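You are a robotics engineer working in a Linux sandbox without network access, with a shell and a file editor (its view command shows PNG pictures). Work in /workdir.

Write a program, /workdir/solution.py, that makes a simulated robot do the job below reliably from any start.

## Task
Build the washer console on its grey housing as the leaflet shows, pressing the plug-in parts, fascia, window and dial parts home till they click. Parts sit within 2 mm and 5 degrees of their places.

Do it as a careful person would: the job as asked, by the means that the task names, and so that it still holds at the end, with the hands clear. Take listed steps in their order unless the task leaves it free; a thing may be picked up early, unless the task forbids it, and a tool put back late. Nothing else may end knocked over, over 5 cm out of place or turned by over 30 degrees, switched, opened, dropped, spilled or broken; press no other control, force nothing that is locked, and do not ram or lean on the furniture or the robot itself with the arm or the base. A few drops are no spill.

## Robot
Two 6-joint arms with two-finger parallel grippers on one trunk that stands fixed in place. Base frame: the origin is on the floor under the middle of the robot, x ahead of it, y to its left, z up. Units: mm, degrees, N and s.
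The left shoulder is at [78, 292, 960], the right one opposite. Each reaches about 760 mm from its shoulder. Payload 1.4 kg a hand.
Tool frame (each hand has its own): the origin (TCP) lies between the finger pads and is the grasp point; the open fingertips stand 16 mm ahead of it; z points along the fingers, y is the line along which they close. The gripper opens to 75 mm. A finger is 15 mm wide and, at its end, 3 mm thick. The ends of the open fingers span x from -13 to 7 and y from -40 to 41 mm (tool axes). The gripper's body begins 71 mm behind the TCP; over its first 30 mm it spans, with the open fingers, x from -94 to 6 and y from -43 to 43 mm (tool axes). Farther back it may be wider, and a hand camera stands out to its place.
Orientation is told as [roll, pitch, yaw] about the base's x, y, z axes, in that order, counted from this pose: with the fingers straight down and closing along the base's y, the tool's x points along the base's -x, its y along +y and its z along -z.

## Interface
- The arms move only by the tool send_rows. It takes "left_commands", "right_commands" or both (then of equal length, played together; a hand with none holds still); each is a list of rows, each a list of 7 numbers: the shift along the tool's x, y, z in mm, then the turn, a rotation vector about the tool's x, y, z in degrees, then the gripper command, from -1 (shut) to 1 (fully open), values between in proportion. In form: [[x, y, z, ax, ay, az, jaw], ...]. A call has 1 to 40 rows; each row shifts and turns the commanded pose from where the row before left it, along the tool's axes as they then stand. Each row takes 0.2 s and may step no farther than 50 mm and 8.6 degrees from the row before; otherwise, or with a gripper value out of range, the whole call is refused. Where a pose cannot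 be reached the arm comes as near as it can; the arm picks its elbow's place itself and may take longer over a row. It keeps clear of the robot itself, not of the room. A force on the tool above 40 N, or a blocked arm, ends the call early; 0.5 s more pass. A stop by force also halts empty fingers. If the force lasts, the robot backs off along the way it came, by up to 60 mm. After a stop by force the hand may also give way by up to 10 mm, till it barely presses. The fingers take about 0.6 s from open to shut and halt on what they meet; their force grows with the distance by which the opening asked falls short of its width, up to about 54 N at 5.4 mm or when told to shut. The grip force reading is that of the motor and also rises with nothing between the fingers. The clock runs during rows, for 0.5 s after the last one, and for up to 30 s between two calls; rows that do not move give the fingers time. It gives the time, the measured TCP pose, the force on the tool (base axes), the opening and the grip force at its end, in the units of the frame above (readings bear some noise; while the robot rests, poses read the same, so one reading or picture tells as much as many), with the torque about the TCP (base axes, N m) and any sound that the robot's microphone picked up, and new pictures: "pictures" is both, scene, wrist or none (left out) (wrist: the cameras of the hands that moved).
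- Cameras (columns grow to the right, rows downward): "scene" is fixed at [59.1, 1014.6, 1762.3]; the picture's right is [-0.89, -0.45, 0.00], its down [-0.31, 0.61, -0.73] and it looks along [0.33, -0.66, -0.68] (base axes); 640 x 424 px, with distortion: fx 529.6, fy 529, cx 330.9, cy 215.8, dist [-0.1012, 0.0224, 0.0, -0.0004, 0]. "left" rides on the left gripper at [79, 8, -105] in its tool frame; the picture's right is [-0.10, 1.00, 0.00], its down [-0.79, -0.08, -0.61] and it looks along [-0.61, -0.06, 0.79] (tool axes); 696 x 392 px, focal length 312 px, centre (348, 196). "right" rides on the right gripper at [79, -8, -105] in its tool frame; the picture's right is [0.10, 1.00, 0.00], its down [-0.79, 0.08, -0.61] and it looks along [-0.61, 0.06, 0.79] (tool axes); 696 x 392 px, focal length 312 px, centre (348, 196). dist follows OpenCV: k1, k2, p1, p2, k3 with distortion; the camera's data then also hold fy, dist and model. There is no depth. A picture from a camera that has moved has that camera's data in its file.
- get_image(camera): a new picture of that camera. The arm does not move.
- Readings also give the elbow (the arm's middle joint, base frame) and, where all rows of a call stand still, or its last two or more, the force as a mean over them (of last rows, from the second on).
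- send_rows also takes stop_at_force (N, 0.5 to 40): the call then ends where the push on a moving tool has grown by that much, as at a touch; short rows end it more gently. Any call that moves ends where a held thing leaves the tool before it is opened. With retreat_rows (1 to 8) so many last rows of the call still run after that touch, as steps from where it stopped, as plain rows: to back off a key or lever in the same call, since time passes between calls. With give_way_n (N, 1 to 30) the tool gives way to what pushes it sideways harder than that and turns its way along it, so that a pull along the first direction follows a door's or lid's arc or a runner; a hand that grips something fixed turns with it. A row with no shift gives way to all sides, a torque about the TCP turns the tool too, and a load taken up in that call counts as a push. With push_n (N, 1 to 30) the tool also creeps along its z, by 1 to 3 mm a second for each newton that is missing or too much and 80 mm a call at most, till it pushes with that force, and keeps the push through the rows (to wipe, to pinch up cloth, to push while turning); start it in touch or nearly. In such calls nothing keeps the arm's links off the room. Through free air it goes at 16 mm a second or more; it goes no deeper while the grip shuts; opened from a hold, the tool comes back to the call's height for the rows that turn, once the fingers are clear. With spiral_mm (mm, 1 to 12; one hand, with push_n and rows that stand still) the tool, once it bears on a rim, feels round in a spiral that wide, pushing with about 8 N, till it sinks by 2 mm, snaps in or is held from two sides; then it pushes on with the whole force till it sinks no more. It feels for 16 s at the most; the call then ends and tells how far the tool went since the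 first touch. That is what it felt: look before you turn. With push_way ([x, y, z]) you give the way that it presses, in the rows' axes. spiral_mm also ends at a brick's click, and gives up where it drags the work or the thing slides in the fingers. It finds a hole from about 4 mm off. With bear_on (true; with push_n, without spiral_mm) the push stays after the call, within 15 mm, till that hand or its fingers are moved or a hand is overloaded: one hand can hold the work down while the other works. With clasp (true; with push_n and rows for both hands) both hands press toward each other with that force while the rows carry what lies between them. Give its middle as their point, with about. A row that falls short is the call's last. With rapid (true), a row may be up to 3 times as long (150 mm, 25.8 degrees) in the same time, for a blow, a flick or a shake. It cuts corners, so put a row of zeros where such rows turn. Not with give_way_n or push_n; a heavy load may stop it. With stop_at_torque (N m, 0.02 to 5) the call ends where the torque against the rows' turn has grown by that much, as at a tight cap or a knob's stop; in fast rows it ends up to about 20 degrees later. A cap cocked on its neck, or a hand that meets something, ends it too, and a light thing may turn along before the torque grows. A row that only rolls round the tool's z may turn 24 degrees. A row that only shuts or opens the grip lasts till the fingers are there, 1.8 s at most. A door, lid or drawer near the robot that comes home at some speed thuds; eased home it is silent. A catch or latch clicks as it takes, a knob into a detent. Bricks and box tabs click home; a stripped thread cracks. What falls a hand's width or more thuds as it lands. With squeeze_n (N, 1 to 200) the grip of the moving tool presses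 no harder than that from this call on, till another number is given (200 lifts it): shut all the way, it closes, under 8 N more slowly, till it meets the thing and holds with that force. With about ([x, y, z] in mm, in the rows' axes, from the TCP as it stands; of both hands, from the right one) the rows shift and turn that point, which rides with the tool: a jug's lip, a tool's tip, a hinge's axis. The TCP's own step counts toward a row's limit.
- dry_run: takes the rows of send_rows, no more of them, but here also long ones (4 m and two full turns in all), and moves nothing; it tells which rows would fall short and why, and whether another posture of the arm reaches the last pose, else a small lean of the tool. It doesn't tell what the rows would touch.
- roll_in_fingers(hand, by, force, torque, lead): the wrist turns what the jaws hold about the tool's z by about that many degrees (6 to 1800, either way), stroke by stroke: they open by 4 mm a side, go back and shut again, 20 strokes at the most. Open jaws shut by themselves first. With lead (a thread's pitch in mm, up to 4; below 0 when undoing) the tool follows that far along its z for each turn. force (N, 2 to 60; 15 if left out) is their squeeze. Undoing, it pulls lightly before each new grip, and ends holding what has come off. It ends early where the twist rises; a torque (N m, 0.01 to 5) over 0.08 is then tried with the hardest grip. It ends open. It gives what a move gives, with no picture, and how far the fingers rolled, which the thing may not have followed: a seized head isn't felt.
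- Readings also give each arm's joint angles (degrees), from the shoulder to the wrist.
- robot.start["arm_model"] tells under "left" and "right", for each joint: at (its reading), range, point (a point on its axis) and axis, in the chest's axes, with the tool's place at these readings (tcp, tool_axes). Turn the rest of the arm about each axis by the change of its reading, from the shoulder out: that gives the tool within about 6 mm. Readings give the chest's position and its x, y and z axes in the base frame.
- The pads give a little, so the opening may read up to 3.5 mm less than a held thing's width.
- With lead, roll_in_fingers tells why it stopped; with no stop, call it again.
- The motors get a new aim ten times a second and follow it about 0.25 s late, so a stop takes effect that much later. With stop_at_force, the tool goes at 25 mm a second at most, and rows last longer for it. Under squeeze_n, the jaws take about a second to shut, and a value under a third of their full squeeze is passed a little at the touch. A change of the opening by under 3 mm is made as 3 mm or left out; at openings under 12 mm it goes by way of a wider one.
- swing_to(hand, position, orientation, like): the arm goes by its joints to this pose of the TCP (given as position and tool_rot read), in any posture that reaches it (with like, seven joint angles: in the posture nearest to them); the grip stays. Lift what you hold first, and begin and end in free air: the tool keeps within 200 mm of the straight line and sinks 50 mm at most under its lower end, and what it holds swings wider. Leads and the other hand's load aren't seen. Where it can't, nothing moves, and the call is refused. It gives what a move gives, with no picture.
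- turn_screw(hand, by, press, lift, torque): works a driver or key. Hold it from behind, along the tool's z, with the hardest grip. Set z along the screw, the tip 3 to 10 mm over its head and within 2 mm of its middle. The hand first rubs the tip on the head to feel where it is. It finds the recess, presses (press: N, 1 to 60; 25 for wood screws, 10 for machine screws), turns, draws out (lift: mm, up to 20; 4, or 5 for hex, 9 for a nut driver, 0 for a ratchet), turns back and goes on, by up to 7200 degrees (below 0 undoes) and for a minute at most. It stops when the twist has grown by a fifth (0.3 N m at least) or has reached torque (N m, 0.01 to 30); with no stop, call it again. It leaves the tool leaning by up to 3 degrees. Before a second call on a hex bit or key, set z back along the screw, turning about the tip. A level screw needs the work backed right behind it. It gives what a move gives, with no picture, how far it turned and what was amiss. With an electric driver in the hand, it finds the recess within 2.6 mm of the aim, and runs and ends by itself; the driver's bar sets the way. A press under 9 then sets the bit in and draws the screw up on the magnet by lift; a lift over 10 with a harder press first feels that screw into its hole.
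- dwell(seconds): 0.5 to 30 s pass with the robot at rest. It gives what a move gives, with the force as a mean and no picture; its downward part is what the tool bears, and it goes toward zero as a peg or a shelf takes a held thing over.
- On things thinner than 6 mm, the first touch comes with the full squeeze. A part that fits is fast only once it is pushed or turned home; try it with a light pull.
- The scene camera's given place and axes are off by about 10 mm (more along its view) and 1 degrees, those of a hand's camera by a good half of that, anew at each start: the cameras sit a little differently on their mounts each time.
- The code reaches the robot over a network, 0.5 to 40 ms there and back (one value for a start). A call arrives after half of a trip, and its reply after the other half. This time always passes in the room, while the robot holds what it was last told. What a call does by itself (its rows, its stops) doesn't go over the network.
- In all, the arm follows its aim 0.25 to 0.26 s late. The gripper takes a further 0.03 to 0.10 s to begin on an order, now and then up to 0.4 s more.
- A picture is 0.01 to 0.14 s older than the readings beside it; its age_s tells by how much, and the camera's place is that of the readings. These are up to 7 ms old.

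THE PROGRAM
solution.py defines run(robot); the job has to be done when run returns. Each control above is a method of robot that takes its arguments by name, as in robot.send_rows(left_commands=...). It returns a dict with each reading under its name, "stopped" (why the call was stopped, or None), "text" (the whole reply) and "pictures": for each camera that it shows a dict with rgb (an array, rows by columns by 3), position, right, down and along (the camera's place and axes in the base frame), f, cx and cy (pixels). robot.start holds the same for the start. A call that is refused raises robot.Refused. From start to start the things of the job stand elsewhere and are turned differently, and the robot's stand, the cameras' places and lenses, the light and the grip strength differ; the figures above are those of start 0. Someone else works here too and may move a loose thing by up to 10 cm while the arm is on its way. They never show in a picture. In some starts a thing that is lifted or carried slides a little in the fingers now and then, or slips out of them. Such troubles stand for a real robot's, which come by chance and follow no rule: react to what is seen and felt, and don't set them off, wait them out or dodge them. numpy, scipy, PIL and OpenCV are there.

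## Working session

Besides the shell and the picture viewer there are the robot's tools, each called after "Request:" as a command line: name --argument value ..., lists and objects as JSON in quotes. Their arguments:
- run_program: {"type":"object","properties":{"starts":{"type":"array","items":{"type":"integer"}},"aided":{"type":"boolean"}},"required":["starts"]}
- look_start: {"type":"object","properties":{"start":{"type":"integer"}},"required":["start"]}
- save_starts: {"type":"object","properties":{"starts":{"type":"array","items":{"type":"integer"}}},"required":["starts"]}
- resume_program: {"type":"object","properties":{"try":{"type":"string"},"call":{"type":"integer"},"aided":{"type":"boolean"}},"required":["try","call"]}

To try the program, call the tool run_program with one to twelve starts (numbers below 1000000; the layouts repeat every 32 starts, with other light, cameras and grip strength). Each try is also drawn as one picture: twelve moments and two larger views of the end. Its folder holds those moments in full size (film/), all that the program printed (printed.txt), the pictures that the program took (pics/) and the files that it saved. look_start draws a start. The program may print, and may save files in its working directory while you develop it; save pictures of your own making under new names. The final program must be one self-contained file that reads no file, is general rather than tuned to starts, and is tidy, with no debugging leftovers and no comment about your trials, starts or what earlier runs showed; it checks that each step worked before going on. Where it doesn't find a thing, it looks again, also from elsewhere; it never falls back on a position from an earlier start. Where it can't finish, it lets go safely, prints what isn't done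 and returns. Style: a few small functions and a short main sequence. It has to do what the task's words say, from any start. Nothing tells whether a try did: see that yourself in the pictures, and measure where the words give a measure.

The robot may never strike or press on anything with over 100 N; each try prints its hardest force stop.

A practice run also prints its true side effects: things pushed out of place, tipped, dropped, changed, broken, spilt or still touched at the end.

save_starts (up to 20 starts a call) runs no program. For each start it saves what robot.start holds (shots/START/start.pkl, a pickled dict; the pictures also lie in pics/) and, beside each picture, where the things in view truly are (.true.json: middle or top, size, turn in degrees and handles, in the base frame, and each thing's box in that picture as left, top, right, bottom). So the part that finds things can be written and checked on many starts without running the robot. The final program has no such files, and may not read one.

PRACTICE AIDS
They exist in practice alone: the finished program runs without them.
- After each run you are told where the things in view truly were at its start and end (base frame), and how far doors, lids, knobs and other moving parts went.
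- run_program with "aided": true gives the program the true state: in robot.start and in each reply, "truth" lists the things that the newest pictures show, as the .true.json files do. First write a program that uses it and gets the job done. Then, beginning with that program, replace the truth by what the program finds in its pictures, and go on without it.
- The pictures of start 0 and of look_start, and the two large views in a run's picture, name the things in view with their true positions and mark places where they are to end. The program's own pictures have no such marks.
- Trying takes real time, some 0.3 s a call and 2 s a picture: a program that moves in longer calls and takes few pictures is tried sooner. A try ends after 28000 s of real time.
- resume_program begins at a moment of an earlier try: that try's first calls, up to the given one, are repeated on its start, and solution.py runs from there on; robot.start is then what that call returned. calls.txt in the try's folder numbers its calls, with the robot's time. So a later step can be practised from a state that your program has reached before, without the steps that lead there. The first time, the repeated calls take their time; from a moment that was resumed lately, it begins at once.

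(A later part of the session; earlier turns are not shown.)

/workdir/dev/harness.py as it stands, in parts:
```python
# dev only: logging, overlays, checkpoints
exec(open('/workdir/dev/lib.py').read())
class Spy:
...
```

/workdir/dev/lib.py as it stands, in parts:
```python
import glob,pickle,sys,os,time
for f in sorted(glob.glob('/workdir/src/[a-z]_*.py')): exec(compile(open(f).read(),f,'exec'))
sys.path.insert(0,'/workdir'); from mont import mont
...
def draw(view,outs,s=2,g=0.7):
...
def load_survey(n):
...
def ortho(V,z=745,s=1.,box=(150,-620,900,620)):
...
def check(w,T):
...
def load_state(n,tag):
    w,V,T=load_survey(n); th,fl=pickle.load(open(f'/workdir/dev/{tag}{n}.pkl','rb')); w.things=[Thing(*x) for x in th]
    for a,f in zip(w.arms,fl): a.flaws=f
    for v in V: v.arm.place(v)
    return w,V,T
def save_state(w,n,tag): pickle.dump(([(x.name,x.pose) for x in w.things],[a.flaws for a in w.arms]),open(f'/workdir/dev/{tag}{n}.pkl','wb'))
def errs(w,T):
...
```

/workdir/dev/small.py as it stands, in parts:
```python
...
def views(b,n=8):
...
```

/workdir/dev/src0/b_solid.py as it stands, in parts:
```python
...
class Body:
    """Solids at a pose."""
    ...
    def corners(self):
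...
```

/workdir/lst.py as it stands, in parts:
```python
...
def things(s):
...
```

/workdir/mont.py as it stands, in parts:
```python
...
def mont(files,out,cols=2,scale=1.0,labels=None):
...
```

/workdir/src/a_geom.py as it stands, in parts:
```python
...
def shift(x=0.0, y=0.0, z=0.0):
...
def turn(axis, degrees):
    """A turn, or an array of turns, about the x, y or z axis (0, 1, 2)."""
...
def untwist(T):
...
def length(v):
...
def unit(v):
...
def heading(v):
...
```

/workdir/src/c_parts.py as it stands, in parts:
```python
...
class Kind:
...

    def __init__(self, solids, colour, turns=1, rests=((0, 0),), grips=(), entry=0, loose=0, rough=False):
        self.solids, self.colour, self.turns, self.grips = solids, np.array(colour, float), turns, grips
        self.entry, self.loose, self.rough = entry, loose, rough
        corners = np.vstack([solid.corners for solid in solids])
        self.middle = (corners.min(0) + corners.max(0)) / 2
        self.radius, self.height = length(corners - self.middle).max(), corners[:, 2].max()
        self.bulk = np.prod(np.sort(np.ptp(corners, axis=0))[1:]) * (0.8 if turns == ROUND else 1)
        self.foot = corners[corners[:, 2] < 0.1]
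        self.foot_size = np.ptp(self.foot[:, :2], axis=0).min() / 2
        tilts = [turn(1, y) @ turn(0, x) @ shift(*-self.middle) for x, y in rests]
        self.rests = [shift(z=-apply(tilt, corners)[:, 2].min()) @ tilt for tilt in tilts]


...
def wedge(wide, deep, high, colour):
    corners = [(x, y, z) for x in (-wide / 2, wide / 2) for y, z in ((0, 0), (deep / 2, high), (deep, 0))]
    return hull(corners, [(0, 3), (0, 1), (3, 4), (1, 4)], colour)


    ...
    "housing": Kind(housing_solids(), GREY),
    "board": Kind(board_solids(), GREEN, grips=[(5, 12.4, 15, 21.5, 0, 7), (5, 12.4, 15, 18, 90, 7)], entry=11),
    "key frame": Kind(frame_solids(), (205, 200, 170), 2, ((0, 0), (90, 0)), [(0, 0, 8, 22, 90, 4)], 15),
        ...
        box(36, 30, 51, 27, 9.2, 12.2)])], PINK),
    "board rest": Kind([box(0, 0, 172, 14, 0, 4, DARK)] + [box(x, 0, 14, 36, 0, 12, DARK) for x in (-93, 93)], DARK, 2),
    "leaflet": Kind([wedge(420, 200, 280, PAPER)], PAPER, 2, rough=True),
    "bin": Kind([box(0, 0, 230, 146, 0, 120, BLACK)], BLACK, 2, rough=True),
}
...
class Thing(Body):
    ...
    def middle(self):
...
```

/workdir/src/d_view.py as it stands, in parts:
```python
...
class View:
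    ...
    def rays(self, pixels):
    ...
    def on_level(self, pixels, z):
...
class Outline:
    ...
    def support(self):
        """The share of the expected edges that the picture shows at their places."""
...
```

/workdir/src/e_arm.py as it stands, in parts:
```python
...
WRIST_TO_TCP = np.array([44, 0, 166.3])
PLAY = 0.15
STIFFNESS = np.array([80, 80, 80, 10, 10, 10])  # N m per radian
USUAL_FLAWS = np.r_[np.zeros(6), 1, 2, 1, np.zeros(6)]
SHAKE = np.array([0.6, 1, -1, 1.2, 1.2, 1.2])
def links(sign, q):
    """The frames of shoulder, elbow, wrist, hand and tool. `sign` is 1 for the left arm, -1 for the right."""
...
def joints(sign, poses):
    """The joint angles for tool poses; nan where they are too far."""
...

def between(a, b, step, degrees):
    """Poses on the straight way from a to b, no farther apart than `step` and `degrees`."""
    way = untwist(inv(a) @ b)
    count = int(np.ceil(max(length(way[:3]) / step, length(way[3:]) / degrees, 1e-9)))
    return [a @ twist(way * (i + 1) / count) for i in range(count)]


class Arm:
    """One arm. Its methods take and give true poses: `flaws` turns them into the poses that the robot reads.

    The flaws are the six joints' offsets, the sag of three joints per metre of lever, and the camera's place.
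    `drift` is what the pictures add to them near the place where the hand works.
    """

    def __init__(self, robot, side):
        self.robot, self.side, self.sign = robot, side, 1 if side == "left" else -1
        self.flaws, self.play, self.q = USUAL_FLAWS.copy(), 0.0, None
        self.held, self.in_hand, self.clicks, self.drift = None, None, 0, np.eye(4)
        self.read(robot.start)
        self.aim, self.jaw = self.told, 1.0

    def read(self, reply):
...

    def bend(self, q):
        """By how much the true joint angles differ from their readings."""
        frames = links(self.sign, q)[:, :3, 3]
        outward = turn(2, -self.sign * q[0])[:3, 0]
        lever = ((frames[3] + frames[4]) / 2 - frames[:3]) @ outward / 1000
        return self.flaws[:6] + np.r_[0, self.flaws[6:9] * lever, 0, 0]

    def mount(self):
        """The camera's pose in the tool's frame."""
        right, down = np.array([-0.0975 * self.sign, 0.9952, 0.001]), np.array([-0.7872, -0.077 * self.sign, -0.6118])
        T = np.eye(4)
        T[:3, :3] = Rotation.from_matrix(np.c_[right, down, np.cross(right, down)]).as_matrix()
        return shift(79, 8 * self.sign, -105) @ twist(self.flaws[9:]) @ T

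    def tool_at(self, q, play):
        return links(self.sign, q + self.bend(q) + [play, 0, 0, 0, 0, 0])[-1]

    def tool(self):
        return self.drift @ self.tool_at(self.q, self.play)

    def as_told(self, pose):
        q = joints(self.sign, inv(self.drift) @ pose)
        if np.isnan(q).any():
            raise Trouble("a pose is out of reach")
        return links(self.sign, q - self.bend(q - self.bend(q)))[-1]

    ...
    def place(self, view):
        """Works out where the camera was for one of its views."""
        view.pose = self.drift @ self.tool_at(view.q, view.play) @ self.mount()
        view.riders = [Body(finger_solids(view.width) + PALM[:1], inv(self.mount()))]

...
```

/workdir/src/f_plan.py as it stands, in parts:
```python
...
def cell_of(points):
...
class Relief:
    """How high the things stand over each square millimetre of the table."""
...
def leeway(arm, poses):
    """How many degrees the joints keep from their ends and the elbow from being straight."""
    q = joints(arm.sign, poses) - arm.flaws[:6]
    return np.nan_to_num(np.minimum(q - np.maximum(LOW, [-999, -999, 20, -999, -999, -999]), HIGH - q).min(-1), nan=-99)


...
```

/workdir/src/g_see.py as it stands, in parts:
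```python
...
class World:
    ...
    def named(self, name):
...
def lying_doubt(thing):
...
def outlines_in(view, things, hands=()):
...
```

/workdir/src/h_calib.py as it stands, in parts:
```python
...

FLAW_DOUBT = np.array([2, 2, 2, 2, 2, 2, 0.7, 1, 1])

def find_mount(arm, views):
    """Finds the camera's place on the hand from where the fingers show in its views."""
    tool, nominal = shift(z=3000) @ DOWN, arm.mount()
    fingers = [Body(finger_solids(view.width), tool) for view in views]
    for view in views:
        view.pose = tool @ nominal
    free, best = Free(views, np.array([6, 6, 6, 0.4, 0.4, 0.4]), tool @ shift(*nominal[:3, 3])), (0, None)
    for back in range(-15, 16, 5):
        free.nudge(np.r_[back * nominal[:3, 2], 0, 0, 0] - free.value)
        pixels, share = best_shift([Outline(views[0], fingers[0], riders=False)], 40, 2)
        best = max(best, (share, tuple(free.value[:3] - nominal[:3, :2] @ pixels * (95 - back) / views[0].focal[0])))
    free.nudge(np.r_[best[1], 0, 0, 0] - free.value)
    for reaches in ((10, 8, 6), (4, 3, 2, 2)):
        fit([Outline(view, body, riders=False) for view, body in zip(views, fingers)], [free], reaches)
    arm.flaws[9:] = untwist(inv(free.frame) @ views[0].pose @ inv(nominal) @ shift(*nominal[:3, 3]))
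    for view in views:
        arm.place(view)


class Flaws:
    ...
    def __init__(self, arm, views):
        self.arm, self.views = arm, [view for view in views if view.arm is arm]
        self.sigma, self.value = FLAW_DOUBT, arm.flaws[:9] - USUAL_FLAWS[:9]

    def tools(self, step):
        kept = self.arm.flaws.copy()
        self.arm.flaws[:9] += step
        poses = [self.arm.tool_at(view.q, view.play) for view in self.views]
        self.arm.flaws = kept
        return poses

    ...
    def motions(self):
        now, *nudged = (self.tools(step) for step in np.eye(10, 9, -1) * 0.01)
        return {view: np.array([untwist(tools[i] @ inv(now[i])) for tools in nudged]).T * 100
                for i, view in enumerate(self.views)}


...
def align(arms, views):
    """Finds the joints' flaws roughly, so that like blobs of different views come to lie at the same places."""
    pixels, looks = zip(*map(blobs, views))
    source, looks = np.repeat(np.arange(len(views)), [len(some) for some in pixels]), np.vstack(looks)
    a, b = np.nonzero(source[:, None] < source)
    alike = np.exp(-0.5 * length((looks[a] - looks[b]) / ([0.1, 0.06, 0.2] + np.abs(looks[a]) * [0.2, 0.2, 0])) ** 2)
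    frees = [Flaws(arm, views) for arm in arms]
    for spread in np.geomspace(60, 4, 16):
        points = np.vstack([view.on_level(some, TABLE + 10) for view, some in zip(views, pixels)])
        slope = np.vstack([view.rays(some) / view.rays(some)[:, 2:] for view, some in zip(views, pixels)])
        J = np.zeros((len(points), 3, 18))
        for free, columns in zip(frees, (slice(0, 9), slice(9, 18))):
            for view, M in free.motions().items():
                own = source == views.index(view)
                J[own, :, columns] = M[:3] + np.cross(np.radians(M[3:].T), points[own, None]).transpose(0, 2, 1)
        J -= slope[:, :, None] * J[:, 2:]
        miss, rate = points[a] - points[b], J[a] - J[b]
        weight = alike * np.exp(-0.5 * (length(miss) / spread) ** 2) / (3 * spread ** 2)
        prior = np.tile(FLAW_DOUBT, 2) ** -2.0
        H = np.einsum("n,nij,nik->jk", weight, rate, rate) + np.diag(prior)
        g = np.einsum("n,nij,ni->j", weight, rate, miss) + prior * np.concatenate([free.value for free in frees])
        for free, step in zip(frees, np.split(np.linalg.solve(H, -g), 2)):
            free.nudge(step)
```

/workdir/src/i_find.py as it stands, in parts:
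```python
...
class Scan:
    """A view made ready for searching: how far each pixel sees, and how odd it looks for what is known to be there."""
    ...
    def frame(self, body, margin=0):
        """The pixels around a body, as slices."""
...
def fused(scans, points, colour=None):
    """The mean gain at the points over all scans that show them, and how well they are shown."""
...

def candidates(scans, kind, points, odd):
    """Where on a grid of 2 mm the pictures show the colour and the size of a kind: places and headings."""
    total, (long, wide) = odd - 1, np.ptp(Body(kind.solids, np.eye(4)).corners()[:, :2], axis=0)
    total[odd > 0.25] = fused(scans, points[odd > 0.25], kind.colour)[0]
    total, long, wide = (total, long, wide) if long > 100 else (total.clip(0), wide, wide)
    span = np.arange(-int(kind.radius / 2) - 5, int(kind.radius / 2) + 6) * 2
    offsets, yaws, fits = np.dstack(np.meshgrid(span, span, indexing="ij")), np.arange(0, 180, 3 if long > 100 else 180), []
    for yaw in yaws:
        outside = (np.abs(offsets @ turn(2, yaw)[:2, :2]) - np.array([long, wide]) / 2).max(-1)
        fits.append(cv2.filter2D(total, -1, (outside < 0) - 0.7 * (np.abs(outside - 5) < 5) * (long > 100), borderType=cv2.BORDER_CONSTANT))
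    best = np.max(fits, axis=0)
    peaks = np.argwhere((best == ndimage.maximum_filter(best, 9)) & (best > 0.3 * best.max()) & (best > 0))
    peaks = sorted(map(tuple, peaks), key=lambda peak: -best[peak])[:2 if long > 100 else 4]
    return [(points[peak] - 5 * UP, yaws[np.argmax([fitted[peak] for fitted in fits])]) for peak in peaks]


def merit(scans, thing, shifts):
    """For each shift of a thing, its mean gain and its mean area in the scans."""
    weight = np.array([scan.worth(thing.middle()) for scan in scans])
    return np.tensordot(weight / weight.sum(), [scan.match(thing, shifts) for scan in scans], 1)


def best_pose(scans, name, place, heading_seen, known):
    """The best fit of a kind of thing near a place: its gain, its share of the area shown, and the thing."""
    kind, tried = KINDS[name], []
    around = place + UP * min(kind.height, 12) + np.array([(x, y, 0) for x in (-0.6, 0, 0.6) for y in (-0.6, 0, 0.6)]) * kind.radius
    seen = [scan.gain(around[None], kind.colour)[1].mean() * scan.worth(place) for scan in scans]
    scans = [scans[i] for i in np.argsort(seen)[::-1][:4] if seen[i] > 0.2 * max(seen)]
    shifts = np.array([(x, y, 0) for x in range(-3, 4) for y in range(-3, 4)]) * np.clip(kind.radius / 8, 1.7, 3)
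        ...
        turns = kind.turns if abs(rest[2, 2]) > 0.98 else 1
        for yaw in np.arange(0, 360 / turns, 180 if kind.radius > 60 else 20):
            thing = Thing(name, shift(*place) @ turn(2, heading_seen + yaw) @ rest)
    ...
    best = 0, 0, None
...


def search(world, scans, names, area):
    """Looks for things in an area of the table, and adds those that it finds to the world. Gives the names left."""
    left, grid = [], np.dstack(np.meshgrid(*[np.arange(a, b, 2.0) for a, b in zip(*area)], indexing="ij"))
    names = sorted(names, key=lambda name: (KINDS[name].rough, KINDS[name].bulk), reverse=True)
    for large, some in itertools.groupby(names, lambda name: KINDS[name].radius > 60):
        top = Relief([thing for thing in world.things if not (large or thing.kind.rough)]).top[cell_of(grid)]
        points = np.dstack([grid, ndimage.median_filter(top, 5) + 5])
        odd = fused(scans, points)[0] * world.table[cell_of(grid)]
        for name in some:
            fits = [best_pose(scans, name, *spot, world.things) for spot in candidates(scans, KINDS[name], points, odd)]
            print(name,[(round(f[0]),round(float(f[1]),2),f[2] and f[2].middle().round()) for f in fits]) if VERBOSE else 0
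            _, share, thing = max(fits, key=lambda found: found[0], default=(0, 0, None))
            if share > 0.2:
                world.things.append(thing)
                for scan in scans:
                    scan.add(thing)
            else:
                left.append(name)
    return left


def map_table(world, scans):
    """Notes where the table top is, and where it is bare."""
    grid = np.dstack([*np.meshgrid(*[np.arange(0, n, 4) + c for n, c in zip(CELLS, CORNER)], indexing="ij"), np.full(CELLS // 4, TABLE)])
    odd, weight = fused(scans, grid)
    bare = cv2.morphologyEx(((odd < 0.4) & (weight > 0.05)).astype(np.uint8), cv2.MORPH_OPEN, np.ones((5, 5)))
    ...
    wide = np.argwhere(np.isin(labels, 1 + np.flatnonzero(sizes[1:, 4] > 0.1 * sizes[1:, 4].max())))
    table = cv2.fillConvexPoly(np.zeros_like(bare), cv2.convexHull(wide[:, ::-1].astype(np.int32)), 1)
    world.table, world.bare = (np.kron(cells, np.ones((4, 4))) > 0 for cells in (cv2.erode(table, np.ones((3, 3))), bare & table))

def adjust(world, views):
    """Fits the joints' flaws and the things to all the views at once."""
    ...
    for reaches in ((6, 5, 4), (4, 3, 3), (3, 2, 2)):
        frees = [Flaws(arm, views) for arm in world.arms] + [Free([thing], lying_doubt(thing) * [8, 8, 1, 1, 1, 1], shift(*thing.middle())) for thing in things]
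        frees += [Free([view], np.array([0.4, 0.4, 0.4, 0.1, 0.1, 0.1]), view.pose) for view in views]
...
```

```bash
cd /workdir && python3 - <<'EOF'
import re
def sub(f,a,b,n=1):
    s=open(f).read(); assert a in s,(f,a); open(f,'w').write(s.replace(a,b) if n==0 else s.replace(a,b,n))
f='src/e_arm.py'
sub(f,"PLAY = 0.15","PLAY = 0.11  # degrees, in the first joint")
sub(f,"USUAL_FLAWS = np.r_[np.zeros(6), 1, 2, 1, np.zeros(6)]","SAG = np.array([1.46, 2.8, 2.3, 10])  # degrees per metre of lever")
sub(f,"""    The flaws are the six joints' offsets, the sag of three joints per metre of lever, and the camera's place.
    `drift` is what the pictures add to them near the place where the hand works.""",
"""    The flaws are the six joints' offsets, more sag in the wrist, and the shift and pitch of the arm's foot.
    `drift` is what the pictures add to them near the place where the hand works.""")
sub(f,"self.flaws, self.play, self.q = USUAL_FLAWS.copy(), 0.0, None","self.flaws, self.play, self.q, self.mount = np.zeros(11), 0.0, None, usual_mount(self.sign)")
s=open(f).read()
a=s.index("    def bend(self, q):"); b=s.index("    def tool(self):")
s=s[:a]+'''    def bend(self, q):
        """By how much the true joint angles differ from their readings."""
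        frames = links(self.sign, q)[:, :3]
        axes = [frames[0, :, 1]] * 3 + [self.sign * frames[2, :, 0]]
        lever = np.sum(np.cross(UP, frames[3:, :, 3].mean(0) - frames[:4, :, 3]) * axes, 1) / 1000
        return self.flaws[:6] + np.r_[0, -0.3 * np.eye(4)[1] + (SAG + self.flaws[6] * np.eye(4)[2]) * lever, 0]

    def stand(self):
        """How the whole arm is displaced. The readings hide most of what the wrist's offsets do to the TCP."""
        pitch, roll, spin = self.flaws[3:6]
        hidden = [1.7 + 4.25 * pitch, self.sign * (0.5 - 1.1 * roll + 0.55 * spin), 0.4 - 0.55 * pitch]
        foot = shift(60, 300 * self.sign, 960)
        return foot @ shift(*(hidden + self.flaws[7:10])) @ turn(1, self.flaws[10] - 0.9) @ inv(foot)

    def tool_at(self, q, play):
        return self.stand() @ links(self.sign, q + self.bend(q) + [play, 0, 0, 0, 0, 0])[-1]

'''+s[b:]
s=s.replace("q = joints(self.sign, inv(self.drift) @ pose)","q = joints(self.sign, inv(self.drift @ self.stand()) @ pose)")
s=s.replace("self.mount()","self.mount")
s=s.replace('''def between(a, b''','''def usual_mount(sign):
    """The camera's pose in the tool's frame."""
    right, down = np.array([-0.0975 * sign, 0.9952, 0.001]), np.array([-0.7872, -0.077 * sign, -0.6118])
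    T = shift(79, 8 * sign, -105)
    T[:3, :3] = Rotation.from_matrix(np.c_[right, down, np.cross(right, down)]).as_matrix()
    return T


def between(a, b''')
open(f,'w').write(s)
f='src/f_plan.py'
sub(f,"q = joints(arm.sign, poses) - arm.flaws[:6]","q = joints(arm.sign, inv(arm.stand()) @ poses) - arm.flaws[:6]")
sub(f,".mount()",".mount",0)
f='src/h_calib.py'
sub(f,"FLAW_DOUBT = np.array([2, 2, 2, 2, 2, 2, 0.7, 1, 1])","FLAW_DOUBT = np.array([0.3, 0.35, 0.3, 2.3, 1.1, 1.6, 0.5, 0.8, 0.8, 0.8, 0.35])")
sub(f,"arm.mount()","usual_mount(arm.sign)")
sub(f,"arm.flaws[9:] = untwist(inv(free.frame) @ views[0].pose @ inv(nominal) @ shift(*nominal[:3, 3]))","arm.mount = inv(tool) @ views[0].pose")
sub(f,"arm.flaws[:9] - USUAL_FLAWS[:9]","arm.flaws.copy()")
sub(f,"self.arm.flaws[:9] += step","self.arm.flaws += step",0)
sub(f,"np.eye(10, 9, -1)","np.eye(12, 11, -1)")
sub(f,"3, 18))","3, 22))")
sub(f,"(slice(0, 9), slice(9, 18))","(slice(0, 11), slice(11, 22))")
f='src/i_find.py'
sub(f,"lying_doubt(thing) * [8, 8, 1, 1, 1, 1]","lying_doubt(thing) * [8, 8, 1, 1, 1, 8]")
f='dev/lib.py'
sub(f,"for a,f in zip(w.arms,fl): a.flaws=f","for a,f in zip(w.arms,fl): a.flaws,a.mount=f")
sub(f,"[a.flaws for a in w.arms]","[(a.flaws,a.mount) for a in w.arms]")
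EOF
cat > /tmp/c.py <<'EOF'
exec(open('/workdir/dev/lib.py').read())
for n in map(int,sys.argv[1:]):
    w,V,T=load_survey(n); t=time.time()
    for a in w.arms: find_mount(a,[v for v in V if v.arm is a])
    align(w.arms,V); f0=[a.flaws[:6].copy() for a in w.arms]; S=[Scan(v,[]) for v in V]; map_table(w,S)
    left=search(w,S,['leaflet','housing','plug tray','dial tray','fascia','board','key frame'],((170,-640),(960,640)))
    print(n,left,time.time()-t,errs(w,T)); adjust(w,V); O=[o for v in V for o in outlines_in(v,w.things)]
    print('  ',errs(w,T),np.round([support(O,x) for x in w.things],2)); print('  ',*[a.flaws[:6]-f for a,f in zip(w.arms,f0)])
    save_state(w,n,'big')
EOF
export OMP_NUM_THREADS=1 OPENBLAS_NUM_THREADS=1; python3 /tmp/c.py 3 0 5 7 > /tmp/o1 & python3 /tmp/c.py 8 12 18 31 >/tmp/o2; wait; cat /tmp/o1 /tmp/o2
```

```text
3 ['board'] 18.473141193389893 housing [ 4.9  2.5 -0.6] -0.6 key frame [ 8.1  4.3 -0.2] 0.9 fascia [5.5 2.3 0.2] -0.3
   housing [ 1.2  1.  -0.7] -0.2 key frame [ 1.8  1.6 -0.4] 0.4 fascia [1.6 1.1 0.2] 0.1 [0.   0.64 0.62 0.61 0.71 0.62]
   [ 0.3   0.15  0.09 -0.05 -0.02  0.1 ] [ 0.15 -0.15 -0.23  0.43  0.16 -0.02]
0 [] 17.7729971408844 housing [-2.3  0.3 -0.8] -0.6 board [ 0.4 -0.3 -3.4] 0.1 key frame [ 0.  -2.6 -0.1] -1.3 fascia [19.9  0.4  0.1] -1.3
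   housing [-0.8 -2.  -0.8] -0.2 board [-0.6 -1.7  0.1] 0.0 key frame [ 1.  -2.5 -0.3] -0.3 fascia [20.9 -1.4  0. ] -1.3 [0.   0.65 0.1  0.6  0.71 0.52 0.71]
   [-0.12 -0.21 -0.08  0.23 -0.6   0.18] [-0.32 -0.47  0.5  -0.13 -0.37  0.12]
5 [] 20.511403799057007 housing [ 0.7  8.3 -1.1] 0.5 board [ 2.3  5.9 -4.9] 0.9 key frame [-6.1  6.1 -0.2] -0.3 fascia [22.8  9.3  0.1] 0.8
   housing [ 0.6 -1.  -1. ] -0.2 board [-0.1 -0.6 -0.1] -0.1 key frame [ 0.4 -1.6 -0.4] 0.2 fascia [25.4 -0.6  0. ] 0.0 [0.   0.7  0.16 0.65 0.73 0.52 0.67]
   [ 0.32 -0.25 -0.13 -0.47 -0.42 -0.48] [-0.04  0.23  0.08  0.04  0.11  0.16]
7 [] 20.451680660247803 housing [-0.6  1.9 -0.8] -0.3 board [-1.   1.5  1.8] 0.2 key frame [-1.3  1.5 -0.1] 0.1 fascia [23.3  3.6  0.1] -0.4
   housing [ 0.1 -0.4 -0.8] -0.4 board [ 0.1 -0.1  0.7] 0.2 key frame [ 0.3 -0.2 -0.3] 0.1 fascia [24.8 -0.5 -0.1] -0.2 [0.   0.64 0.15 0.65 0.73 0.52 0.69]
   [ 0.23  0.3  -0.05 -0.17 -0.16  0.17] [-0.    0.18  0.23  0.02  0.17  0.19]
8 ['board'] 18.464056253433228 housing [ 2.5 -0.5 -0.4] -0.3 key frame [ 3.2  1.2 -0.2] 0.2 fascia [ 2.5 -0.7  0.3] -0.3
   housing [-0.2 -0.2 -0.6] -0.3 key frame [-0.  -1.1 -0.5] -0.1 fascia [-0.3 -0.9  0.1] -0.5 [0.   0.64 0.64 0.56 0.64 0.62]
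   [ 0.2   0.29  0.05  0.31 -0.14  0.11] [ 0.14  0.15  0.17 -0.08 -0.11 -0.26]
12 [] 16.41075563430786 housing [ 0.8  1.1 -0.9] 0.3 board [ 0.8 -0.4  0.7] 0.3 key frame [-0.6  1.1 -0.3] -0.2 fascia [0.7 1.4 0.1] -0.1
   housing [-0.2  0.3 -0.8] 0.4 board [-0.2  0.1  0.4] 0.5 key frame [-1.4  0.5 -0.4] 0.1 fascia [-0.7  0.3 -0.1] -0.2 [0.   0.65 0.58 0.59 0.72 0.45 0.61]
   [ 0.01  0.08  0.19 -0.41  0.04 -0.03] [ 0.02  0.11  0.03 -0.02  0.05  0.07]
18 [] 19.499516010284424 housing [-0.2 -5.4 -1.3] -0.2 board [ 0.4 -3.  -3.3] -0.3 key frame [ 0.6  3.6 -0.2] -0.2 fascia [-0.6 -4.6 -0. ] 0.2
   housing [-0.3  0.3 -1. ] -0.2 board [-0.2  0.7 -0.1] 0.1 key frame [-0.3  1.1 -0.4] 0.2 fascia [-0.2  0.9 -0.2] 0.3 [0.   0.68 0.62 0.62 0.66 0.5  0.59]
   [ 0.22 -0.48 -0.01  0.76 -0.12  0.35] [ 0.37 -0.4  -0.09  0.2  -0.37  0.12]
31 [] 19.269240856170654 housing [ 0.1  1.  -1.2] 0.8 board [ 0.4  1.5 -2.6] 0.3 key frame [-0.4  1.7 -0.3] 0.1 fascia [0.5 2.2 0. ] 0.2
   housing [ 0.9  1.4 -0.9] 0.5 board [ 0.9  1.4 -0.1] 0.1 key frame [-0.8  2.9 -0.6] 0.0 fascia [ 1.3  2.6 -0.1] 0.5 [0.   0.69 0.63 0.66 0.72 0.55 0.61]
   [ 0.06  0.45  0.25  0.02 -0.01  0.44] [-0.15 -0.04 -0.44  0.75 -0.42  0.1 ]
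```

```bash
cd /workdir && python3 - <<'EOF'
exec(open('/workdir/dev/lib.py').read())
ims=[]
for n in (3,0,5):
    w,V,T=load_state(n,'big')
    for i in (3,7):
        ims.append(draw(V[i],outlines_in(V[i],w.named('leaflet')),1,0.5))
    print([ (x.name,x.pose[:3,3],heading(x.pose[:3,0])) for x in w.named('leaflet')])
mont(ims,'v/a.png',2,1.2)
EOF
```

```text
[('leaflet', array([911.85, -98.77, 740.  ]), np.float64(93.00043842183288))]
[('leaflet', array([950.45, 127.45, 740.  ]), np.float64(96.00000000000001))]
[('leaflet', array([973.77,  80.64, 740.  ]), np.float64(99.00000527410188))]
```

View /workdir/v/a.png

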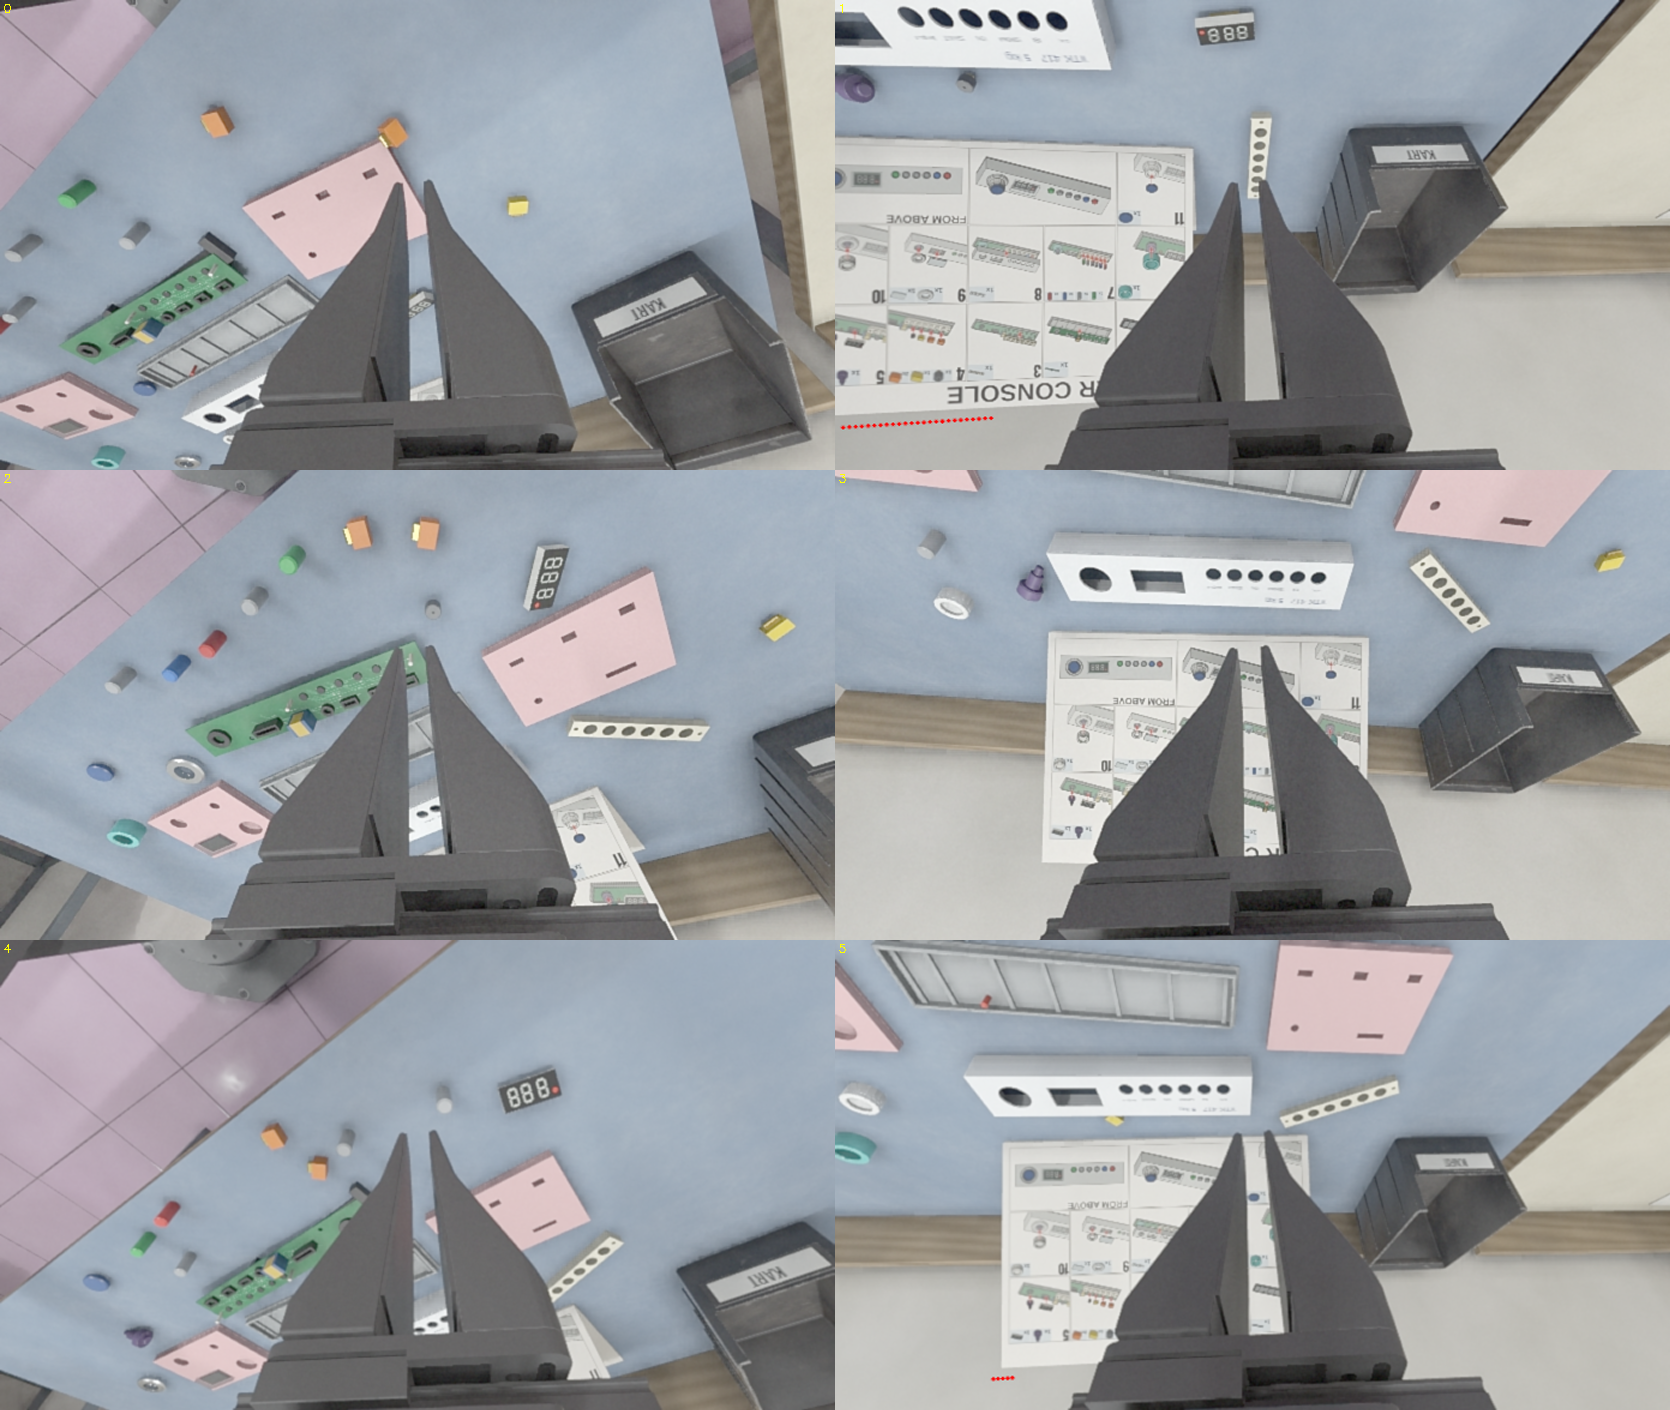

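```bash
cd /workdir && python3 - <<'EOF'
exec(open('/workdir/dev/lib.py').read())
def plane(v,px,p,n):
    r=v.rays([px])[0]; e=v.pose[:3,3]; return e+r*((p-e)@n)/(r@n)
for n,a,b,top in ((0,(178,135),(445,140),(172,327)),(5,(140,169),(393,163),(139,356))):
    w,V,T=load_state(n,'big'); v=V[7]; A,B=v.on_level([a,b],740); u=unit(B-A); P=plane(v,top,A,u); print(A,B,length(A-B),P,P-A)
    if n==0:
        print(V[3].on_level([(497,265),(536,314)],740))
        A,B,C=v.on_level([(541,149),(627,150),(487,217)],740); u=unit(B-A); print('bin',A,B,C,length(A-B),length(A-C))
        for px in ((566,183),(587,215),(510,270)): print(plane(v,px,A,u)-A)
        for px in ((649,183),(671,219),(587,267)): print(plane(v,px,B,u)-A)
w,V,T=load_state(3,'big'); v=V[3]
A,B=v.on_level([(588,210),(476,252)],740); u=unit(B-A); print(A,B,length(A-B))
for px in ((499,286),(507,333),(557,389)): print(plane(v,px,B,u)-B)
for px in ((605,245),(647,286),(676,365)): print(plane(v,px,A,u)-A)
EOF
```

```text
[ 772.14 -101.85  740.  ] [733.19 322.25 740.  ] 425.8874764475863 [ 922.94  -88.   1003.62] [150.8   13.85 263.62]
[[738.62 316.78 740.  ]
 [922.06 335.24 740.  ]]
bin [735.8  484.89 740.  ] [721.55 623.25 740.  ] [976.67 512.59 740.  ] 139.09243626225424 242.4551621945469
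[-22.04  -2.27  81.33]
[-34.62  -3.57 139.92]
[193.7   19.95 139.99]
[-18.63 137.91  67.38]
[-20.29 137.74 128.91]
[164.1  156.73 136.7 ]
[ 800.25 -162.63  740.  ] [778.68 260.45 740.  ] 423.62282307451574 [ 951.92 -154.89 1002.2 ] [151.67   7.73 262.2 ]
[693.39 451.82 740.  ] [680.12 300.34 740.  ] 152.06772121214803
[-51102.38   4477.15  32125.29]
[-183.95   16.12  210.41]
[-880.96   77.18  463.48]
[43.23 -3.79 28.51]
[33.82 -2.96 99.72]
[146.   -12.79 143.95]
```

```bash
cd /workdir && cat >> dev/lib.py <<'EOF'
EOF
cat > dev/ed.py <<'EOF'
def sub(f,a,b,n=1):
    f='/workdir/src/'+f+'.py' if '/' not in f else f
    s=open(f).read(); assert a in s,(f,a); open(f,'w').write(s.replace(a,b) if n==0 else s.replace(a,b,n))
def cut(f,a,b,new):
    """replace from the start of a up to (not including) b"""
    f='/workdir/src/'+f+'.py' if '/' not in f else f
    s=open(f).read(); i=s.index(a); j=len(s) if b is None else s.index(b,i+1); open(f,'w').write(s[:i]+new+s[j:])
EOF
python3 - <<'EOF'
exec(open('/workdir/dev/ed.py').read())
sub('c_parts',"[(0, 3), (0, 1), (3, 4), (1, 4)]","[(0, 3), (0, 1), (3, 4), (1, 4), (1, 2), (4, 5), (2, 5)]")
sub('c_parts',"wedge(420, 200, 280, PAPER)","wedge(425, 302, 263, PAPER)")
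sub('c_parts',"box(0, 0, 230, 146, 0, 120, BLACK)","box(0, 0, 240, 146, 0, 130, BLACK)")
cut('i_find',"def candidates(","def merit(",'''def candidates(scans, kind, points, usable):
    """Where on a grid of 2 mm the pictures show the colour and the size of a kind: places and headings."""
    total, (long, wide) = np.zeros(usable.shape, np.float32), np.ptp(Body(kind.solids, np.eye(4)).corners()[:, :2], axis=0)
    total[usable] = fused(scans, points[usable], kind.colour)[0]
    total, long, wide = (total, long, wide) if kind.large else (total.clip(0), wide, wide)
    span = np.arange(-int(kind.radius / 2) - 5, int(kind.radius / 2) + 6) * 2
    offsets, yaws, fits = np.dstack(np.meshgrid(span, span, indexing="ij")), np.arange(0, 180, 3 if kind.large else 180), []
    for yaw in yaws:
        outside = (np.abs(offsets @ turn(2, yaw)[:2, :2]) - np.array([long, wide]) / 2).max(-1)
        fits.append(cv2.filter2D(total, -1, (outside < 0) - 0.7 * (np.abs(outside - 5) < 5) * kind.large, borderType=cv2.BORDER_CONSTANT))
    best = np.max(fits, axis=0)
    peaks = np.argwhere((best == ndimage.maximum_filter(best, 9)) & (best > 0.3 * best.max()) & (best > 0))
    peaks = sorted(map(tuple, peaks), key=lambda peak: -best[peak])[:2 if kind.large else 4]
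    return [(peak, yaws[np.argmax([fitted[peak] for fitted in fits])]) for peak in peaks]


''')
cut('i_find',"def search(","def map_table(",'''def search(world, scans, names, area):
    """Looks for things in an area of the table, and adds those that it finds to the world. Gives the names left."""
    left, grid = [], np.dstack(np.meshgrid(*[np.arange(a, b, 2.0) for a, b in zip(*area)], indexing="ij"))
    names = sorted(names, key=lambda name: (KINDS[name].rough, KINDS[name].bulk), reverse=True)
    for large, some in itertools.groupby(names, lambda name: KINDS[name].large):
        top = Relief([thing for thing in world.things if not (large or thing.kind.rough)]).top[cell_of(grid)]
        floor, usable = np.dstack([grid, ndimage.median_filter(top, 5)]), world.table[cell_of(grid)]
        if not large:
            usable &= fused(scans, floor + 5 * UP)[0] > 0.25
        for name in some:
            kind = KINDS[name]
            fits = [best_pose(scans, name, floor[cell] + lift * UP, yaw, world.things) for lift in kind.lifts
                    for cell, yaw in candidates(scans, kind, floor + (lift + kind.level) * UP, usable)]
            print(name,[(round(f[0]),round(float(f[1]),2),f[2] and f[2].middle().round()) for f in fits]) if VERBOSE else 0
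            _, share, thing = max(fits, key=lambda found: found[0], default=(0, 0, None))
            if share > 0.2:
                world.things.append(thing)
                for scan in scans:
                    scan.add(thing)
            else:
                left.append(name)
    return left


''')
sub('i_find',"cv2.convexHull(wide[:, ::-1].astype(np.int32))","cv2.boxPoints(cv2.minAreaRect(wide[:, ::-1].astype(np.int32))).astype(np.int32)")
sub('i_find',"180 if kind.radius > 60 else 20","180 if kind.large else 20")
sub('c_parts',"entry=0, loose=0, rough=False):","entry=0, loose=0, rough=False, lifts=(0,)):")
sub('c_parts',"self.entry, self.loose, self.rough = entry, loose, rough","self.entry, self.loose, self.rough, self.lifts = entry, loose, rough, lifts")
sub('c_parts',"        self.bulk =","        self.large = self.radius > 60\n        self.level = 0 if rough else solids[0].corners[:, 2].max() if self.large else 5\n        self.bulk =")
sub('c_parts',"(5, 12.4, 15, 18, 90, 7)], entry=11)","(5, 12.4, 15, 18, 90, 7)], entry=11, lifts=(0, 12))")
EOF
cat > /tmp/t.py <<'EOF'
exec(open('/workdir/dev/lib.py').read())
VERBOSE=len(sys.argv)==2
for n in map(int,sys.argv[1:]):
    w,V,T=load_survey(n); t=[time.time()]
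    for a in w.arms: find_mount(a,[v for v in V if v.arm is a])
    align(w.arms,V); S=[Scan(v,[]) for v in V]; map_table(w,S); t.append(time.time())
    names=[s[0] for s in STEPS]+['housing','plug tray','dial tray','board rest','leaflet','bin']; area=((170,-680),(1060,680))
    left=search(w,S,[x for x in names if KINDS[x].large],area); t.append(time.time())
    adjust(w,V); t.append(time.time()); save_state(w,n,'big')
    S=[Scan(v,w.things) for v in V]
    left+=search(w,S,[x for x in names if not KINDS[x].large],area); t.append(time.time())
    adjust(w,V); t.append(time.time()); print(n,left,np.diff(t)); check(w,T); save_state(w,n,'th')
    im=ortho(V,box=(150,-660,1000,660))
    for x in w.things:
        c=x.corners(); p=cv2.convexHull(np.c_[660-c[:,1],1000-c[:,0]].astype(np.int32)); cv2.polylines(im,[p],True,(0,255,255),1); cv2.putText(im,x.name,tuple(int(k) for k in p.max(0)[0]),0,.5,(255,255,255),1)
    cv2.imwrite(f'v/o{n}.png',im)
EOF
export OMP_NUM_THREADS=1 OPENBLAS_NUM_THREADS=1; python3 /tmp/t.py 3 0 5 7 > /tmp/o1 & python3 /tmp/t.py 8 12 18 31 >/tmp/o2; wait; cat /tmp/o1 /tmp/o2; python3 mont.py v/a.png 2 0.7 v/o{3,0,5,7}.png
```

```text
3 ['board rest', 'window', 'rotor', 'cap', 'green key'] [ 4.8  29.55  4.71 30.16  6.4 ]
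  median | [ 1.32  1.12 -0.33] | sd | [0.52 0.75 0.26] | MISSING green key | grey key [  38.01 -100.5    -0.33] tilt 0/0 yaw 0 | grey key [ -17.99 -200.5    -0.33] tilt 0/0 yaw 0 | relay [ 0.79  2.38 -4.68] tilt 91/122 yaw -2
0 ['board rest', 'window', 'rotor', 'cap'] [ 4.67 29.2   4.29 28.72  6.46]
  median | [-0.32 -1.49 -0.34] | sd | [1.13 1.1  0.29] | MISSING rotor | grey key [139.28 -84.08  -8.14] tilt 90/0 yaw 0 | grey key [ 5.9   1.2  -8.17] tilt 90/0 yaw 0 | grey key [ 89.98 120.76  -0.43] tilt 0/0 yaw 0 | buzzer [ -89.36 -122.43   -0.38] tilt 0/0 yaw 0
5 ['board rest', 'window', 'rotor', 'cap'] [ 4.3  28.63  4.54 23.42  5.26]
  median | [ 0.34 -0.58 -0.28] | sd | [0.43 0.45 0.09] | grey key [-15.6  272.07  -0.32] tilt 0/0 yaw 0
7 ['window', 'rotor'] [ 3.58 28.44  4.39 25.83  6.85]
  median | [ 0.18 -0.01 -0.3 ] | sd | [0.57 0.32 0.19] | MISSING rotor | display [-1.31  2.44 -0.11] tilt 22/22 yaw -180
8 ['board rest', 'window', 'rotor', 'cap'] [ 4.53 30.1   4.8  25.33  5.81]
  median | [ 0.1  -0.09 -0.29] | sd | [0.37 0.65 0.39] | MISSING rotor | grey key [ -17.89 -496.36   -0.55] tilt 1/0 yaw 0 | grey key [  19.11 -471.36   -0.55] tilt 1/0 yaw 0
12 ['window', 'rotor'] [ 4.89 29.8   4.03 27.86  6.18]
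  median | [ 0.    0.48 -0.29] | sd | [0.26 0.42 0.21] | grey key [-352.39  252.95   -0.26] tilt 1/0 yaw 0
18 ['board rest', 'window', 'rotor', 'grey key'] [ 4.53 29.49  4.57 25.59  5.63]
  median | [ 0.45  0.54 -0.35] | sd | [0.36 0.46 0.29] | grey key [ -77.56 -324.56   -0.56] tilt 1/0 yaw 0
31 ['board rest', 'window', 'display', 'rotor'] [ 3.4  28.17  4.69 27.82  6.82]
  median | [ 0.94  1.44 -0.25] | sd | [0.75 0.67 0.29] | MISSING display | grey key [22.32 45.99 -0.44] tilt 0/0 yaw 0 | relay [5.51 5.95 0.08] tilt 90/90 yaw 1
```

View /workdir/v/a.png

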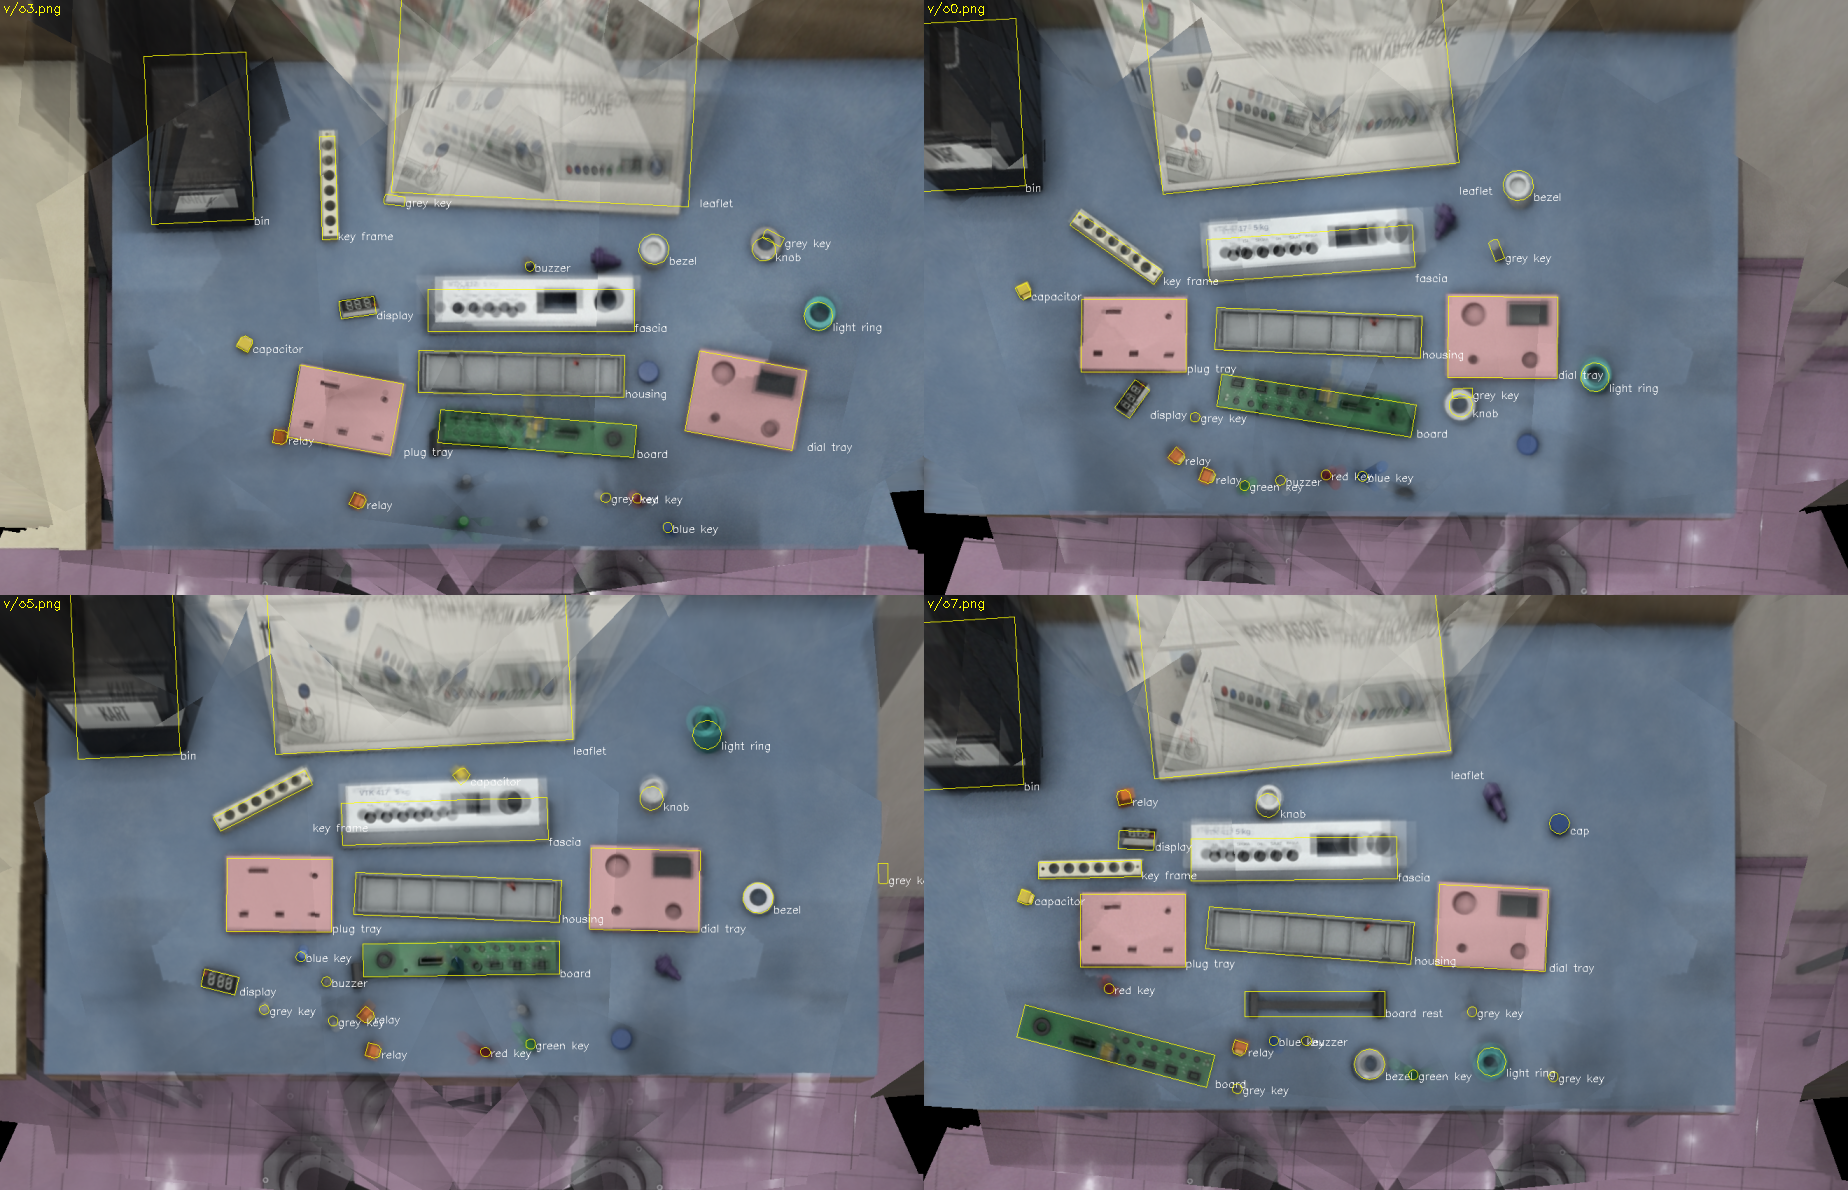

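```bash
cd /workdir && python3 mont.py v/a.png 2 0.7 v/o{8,12,18,31}.png
```

```text
(no output)
```

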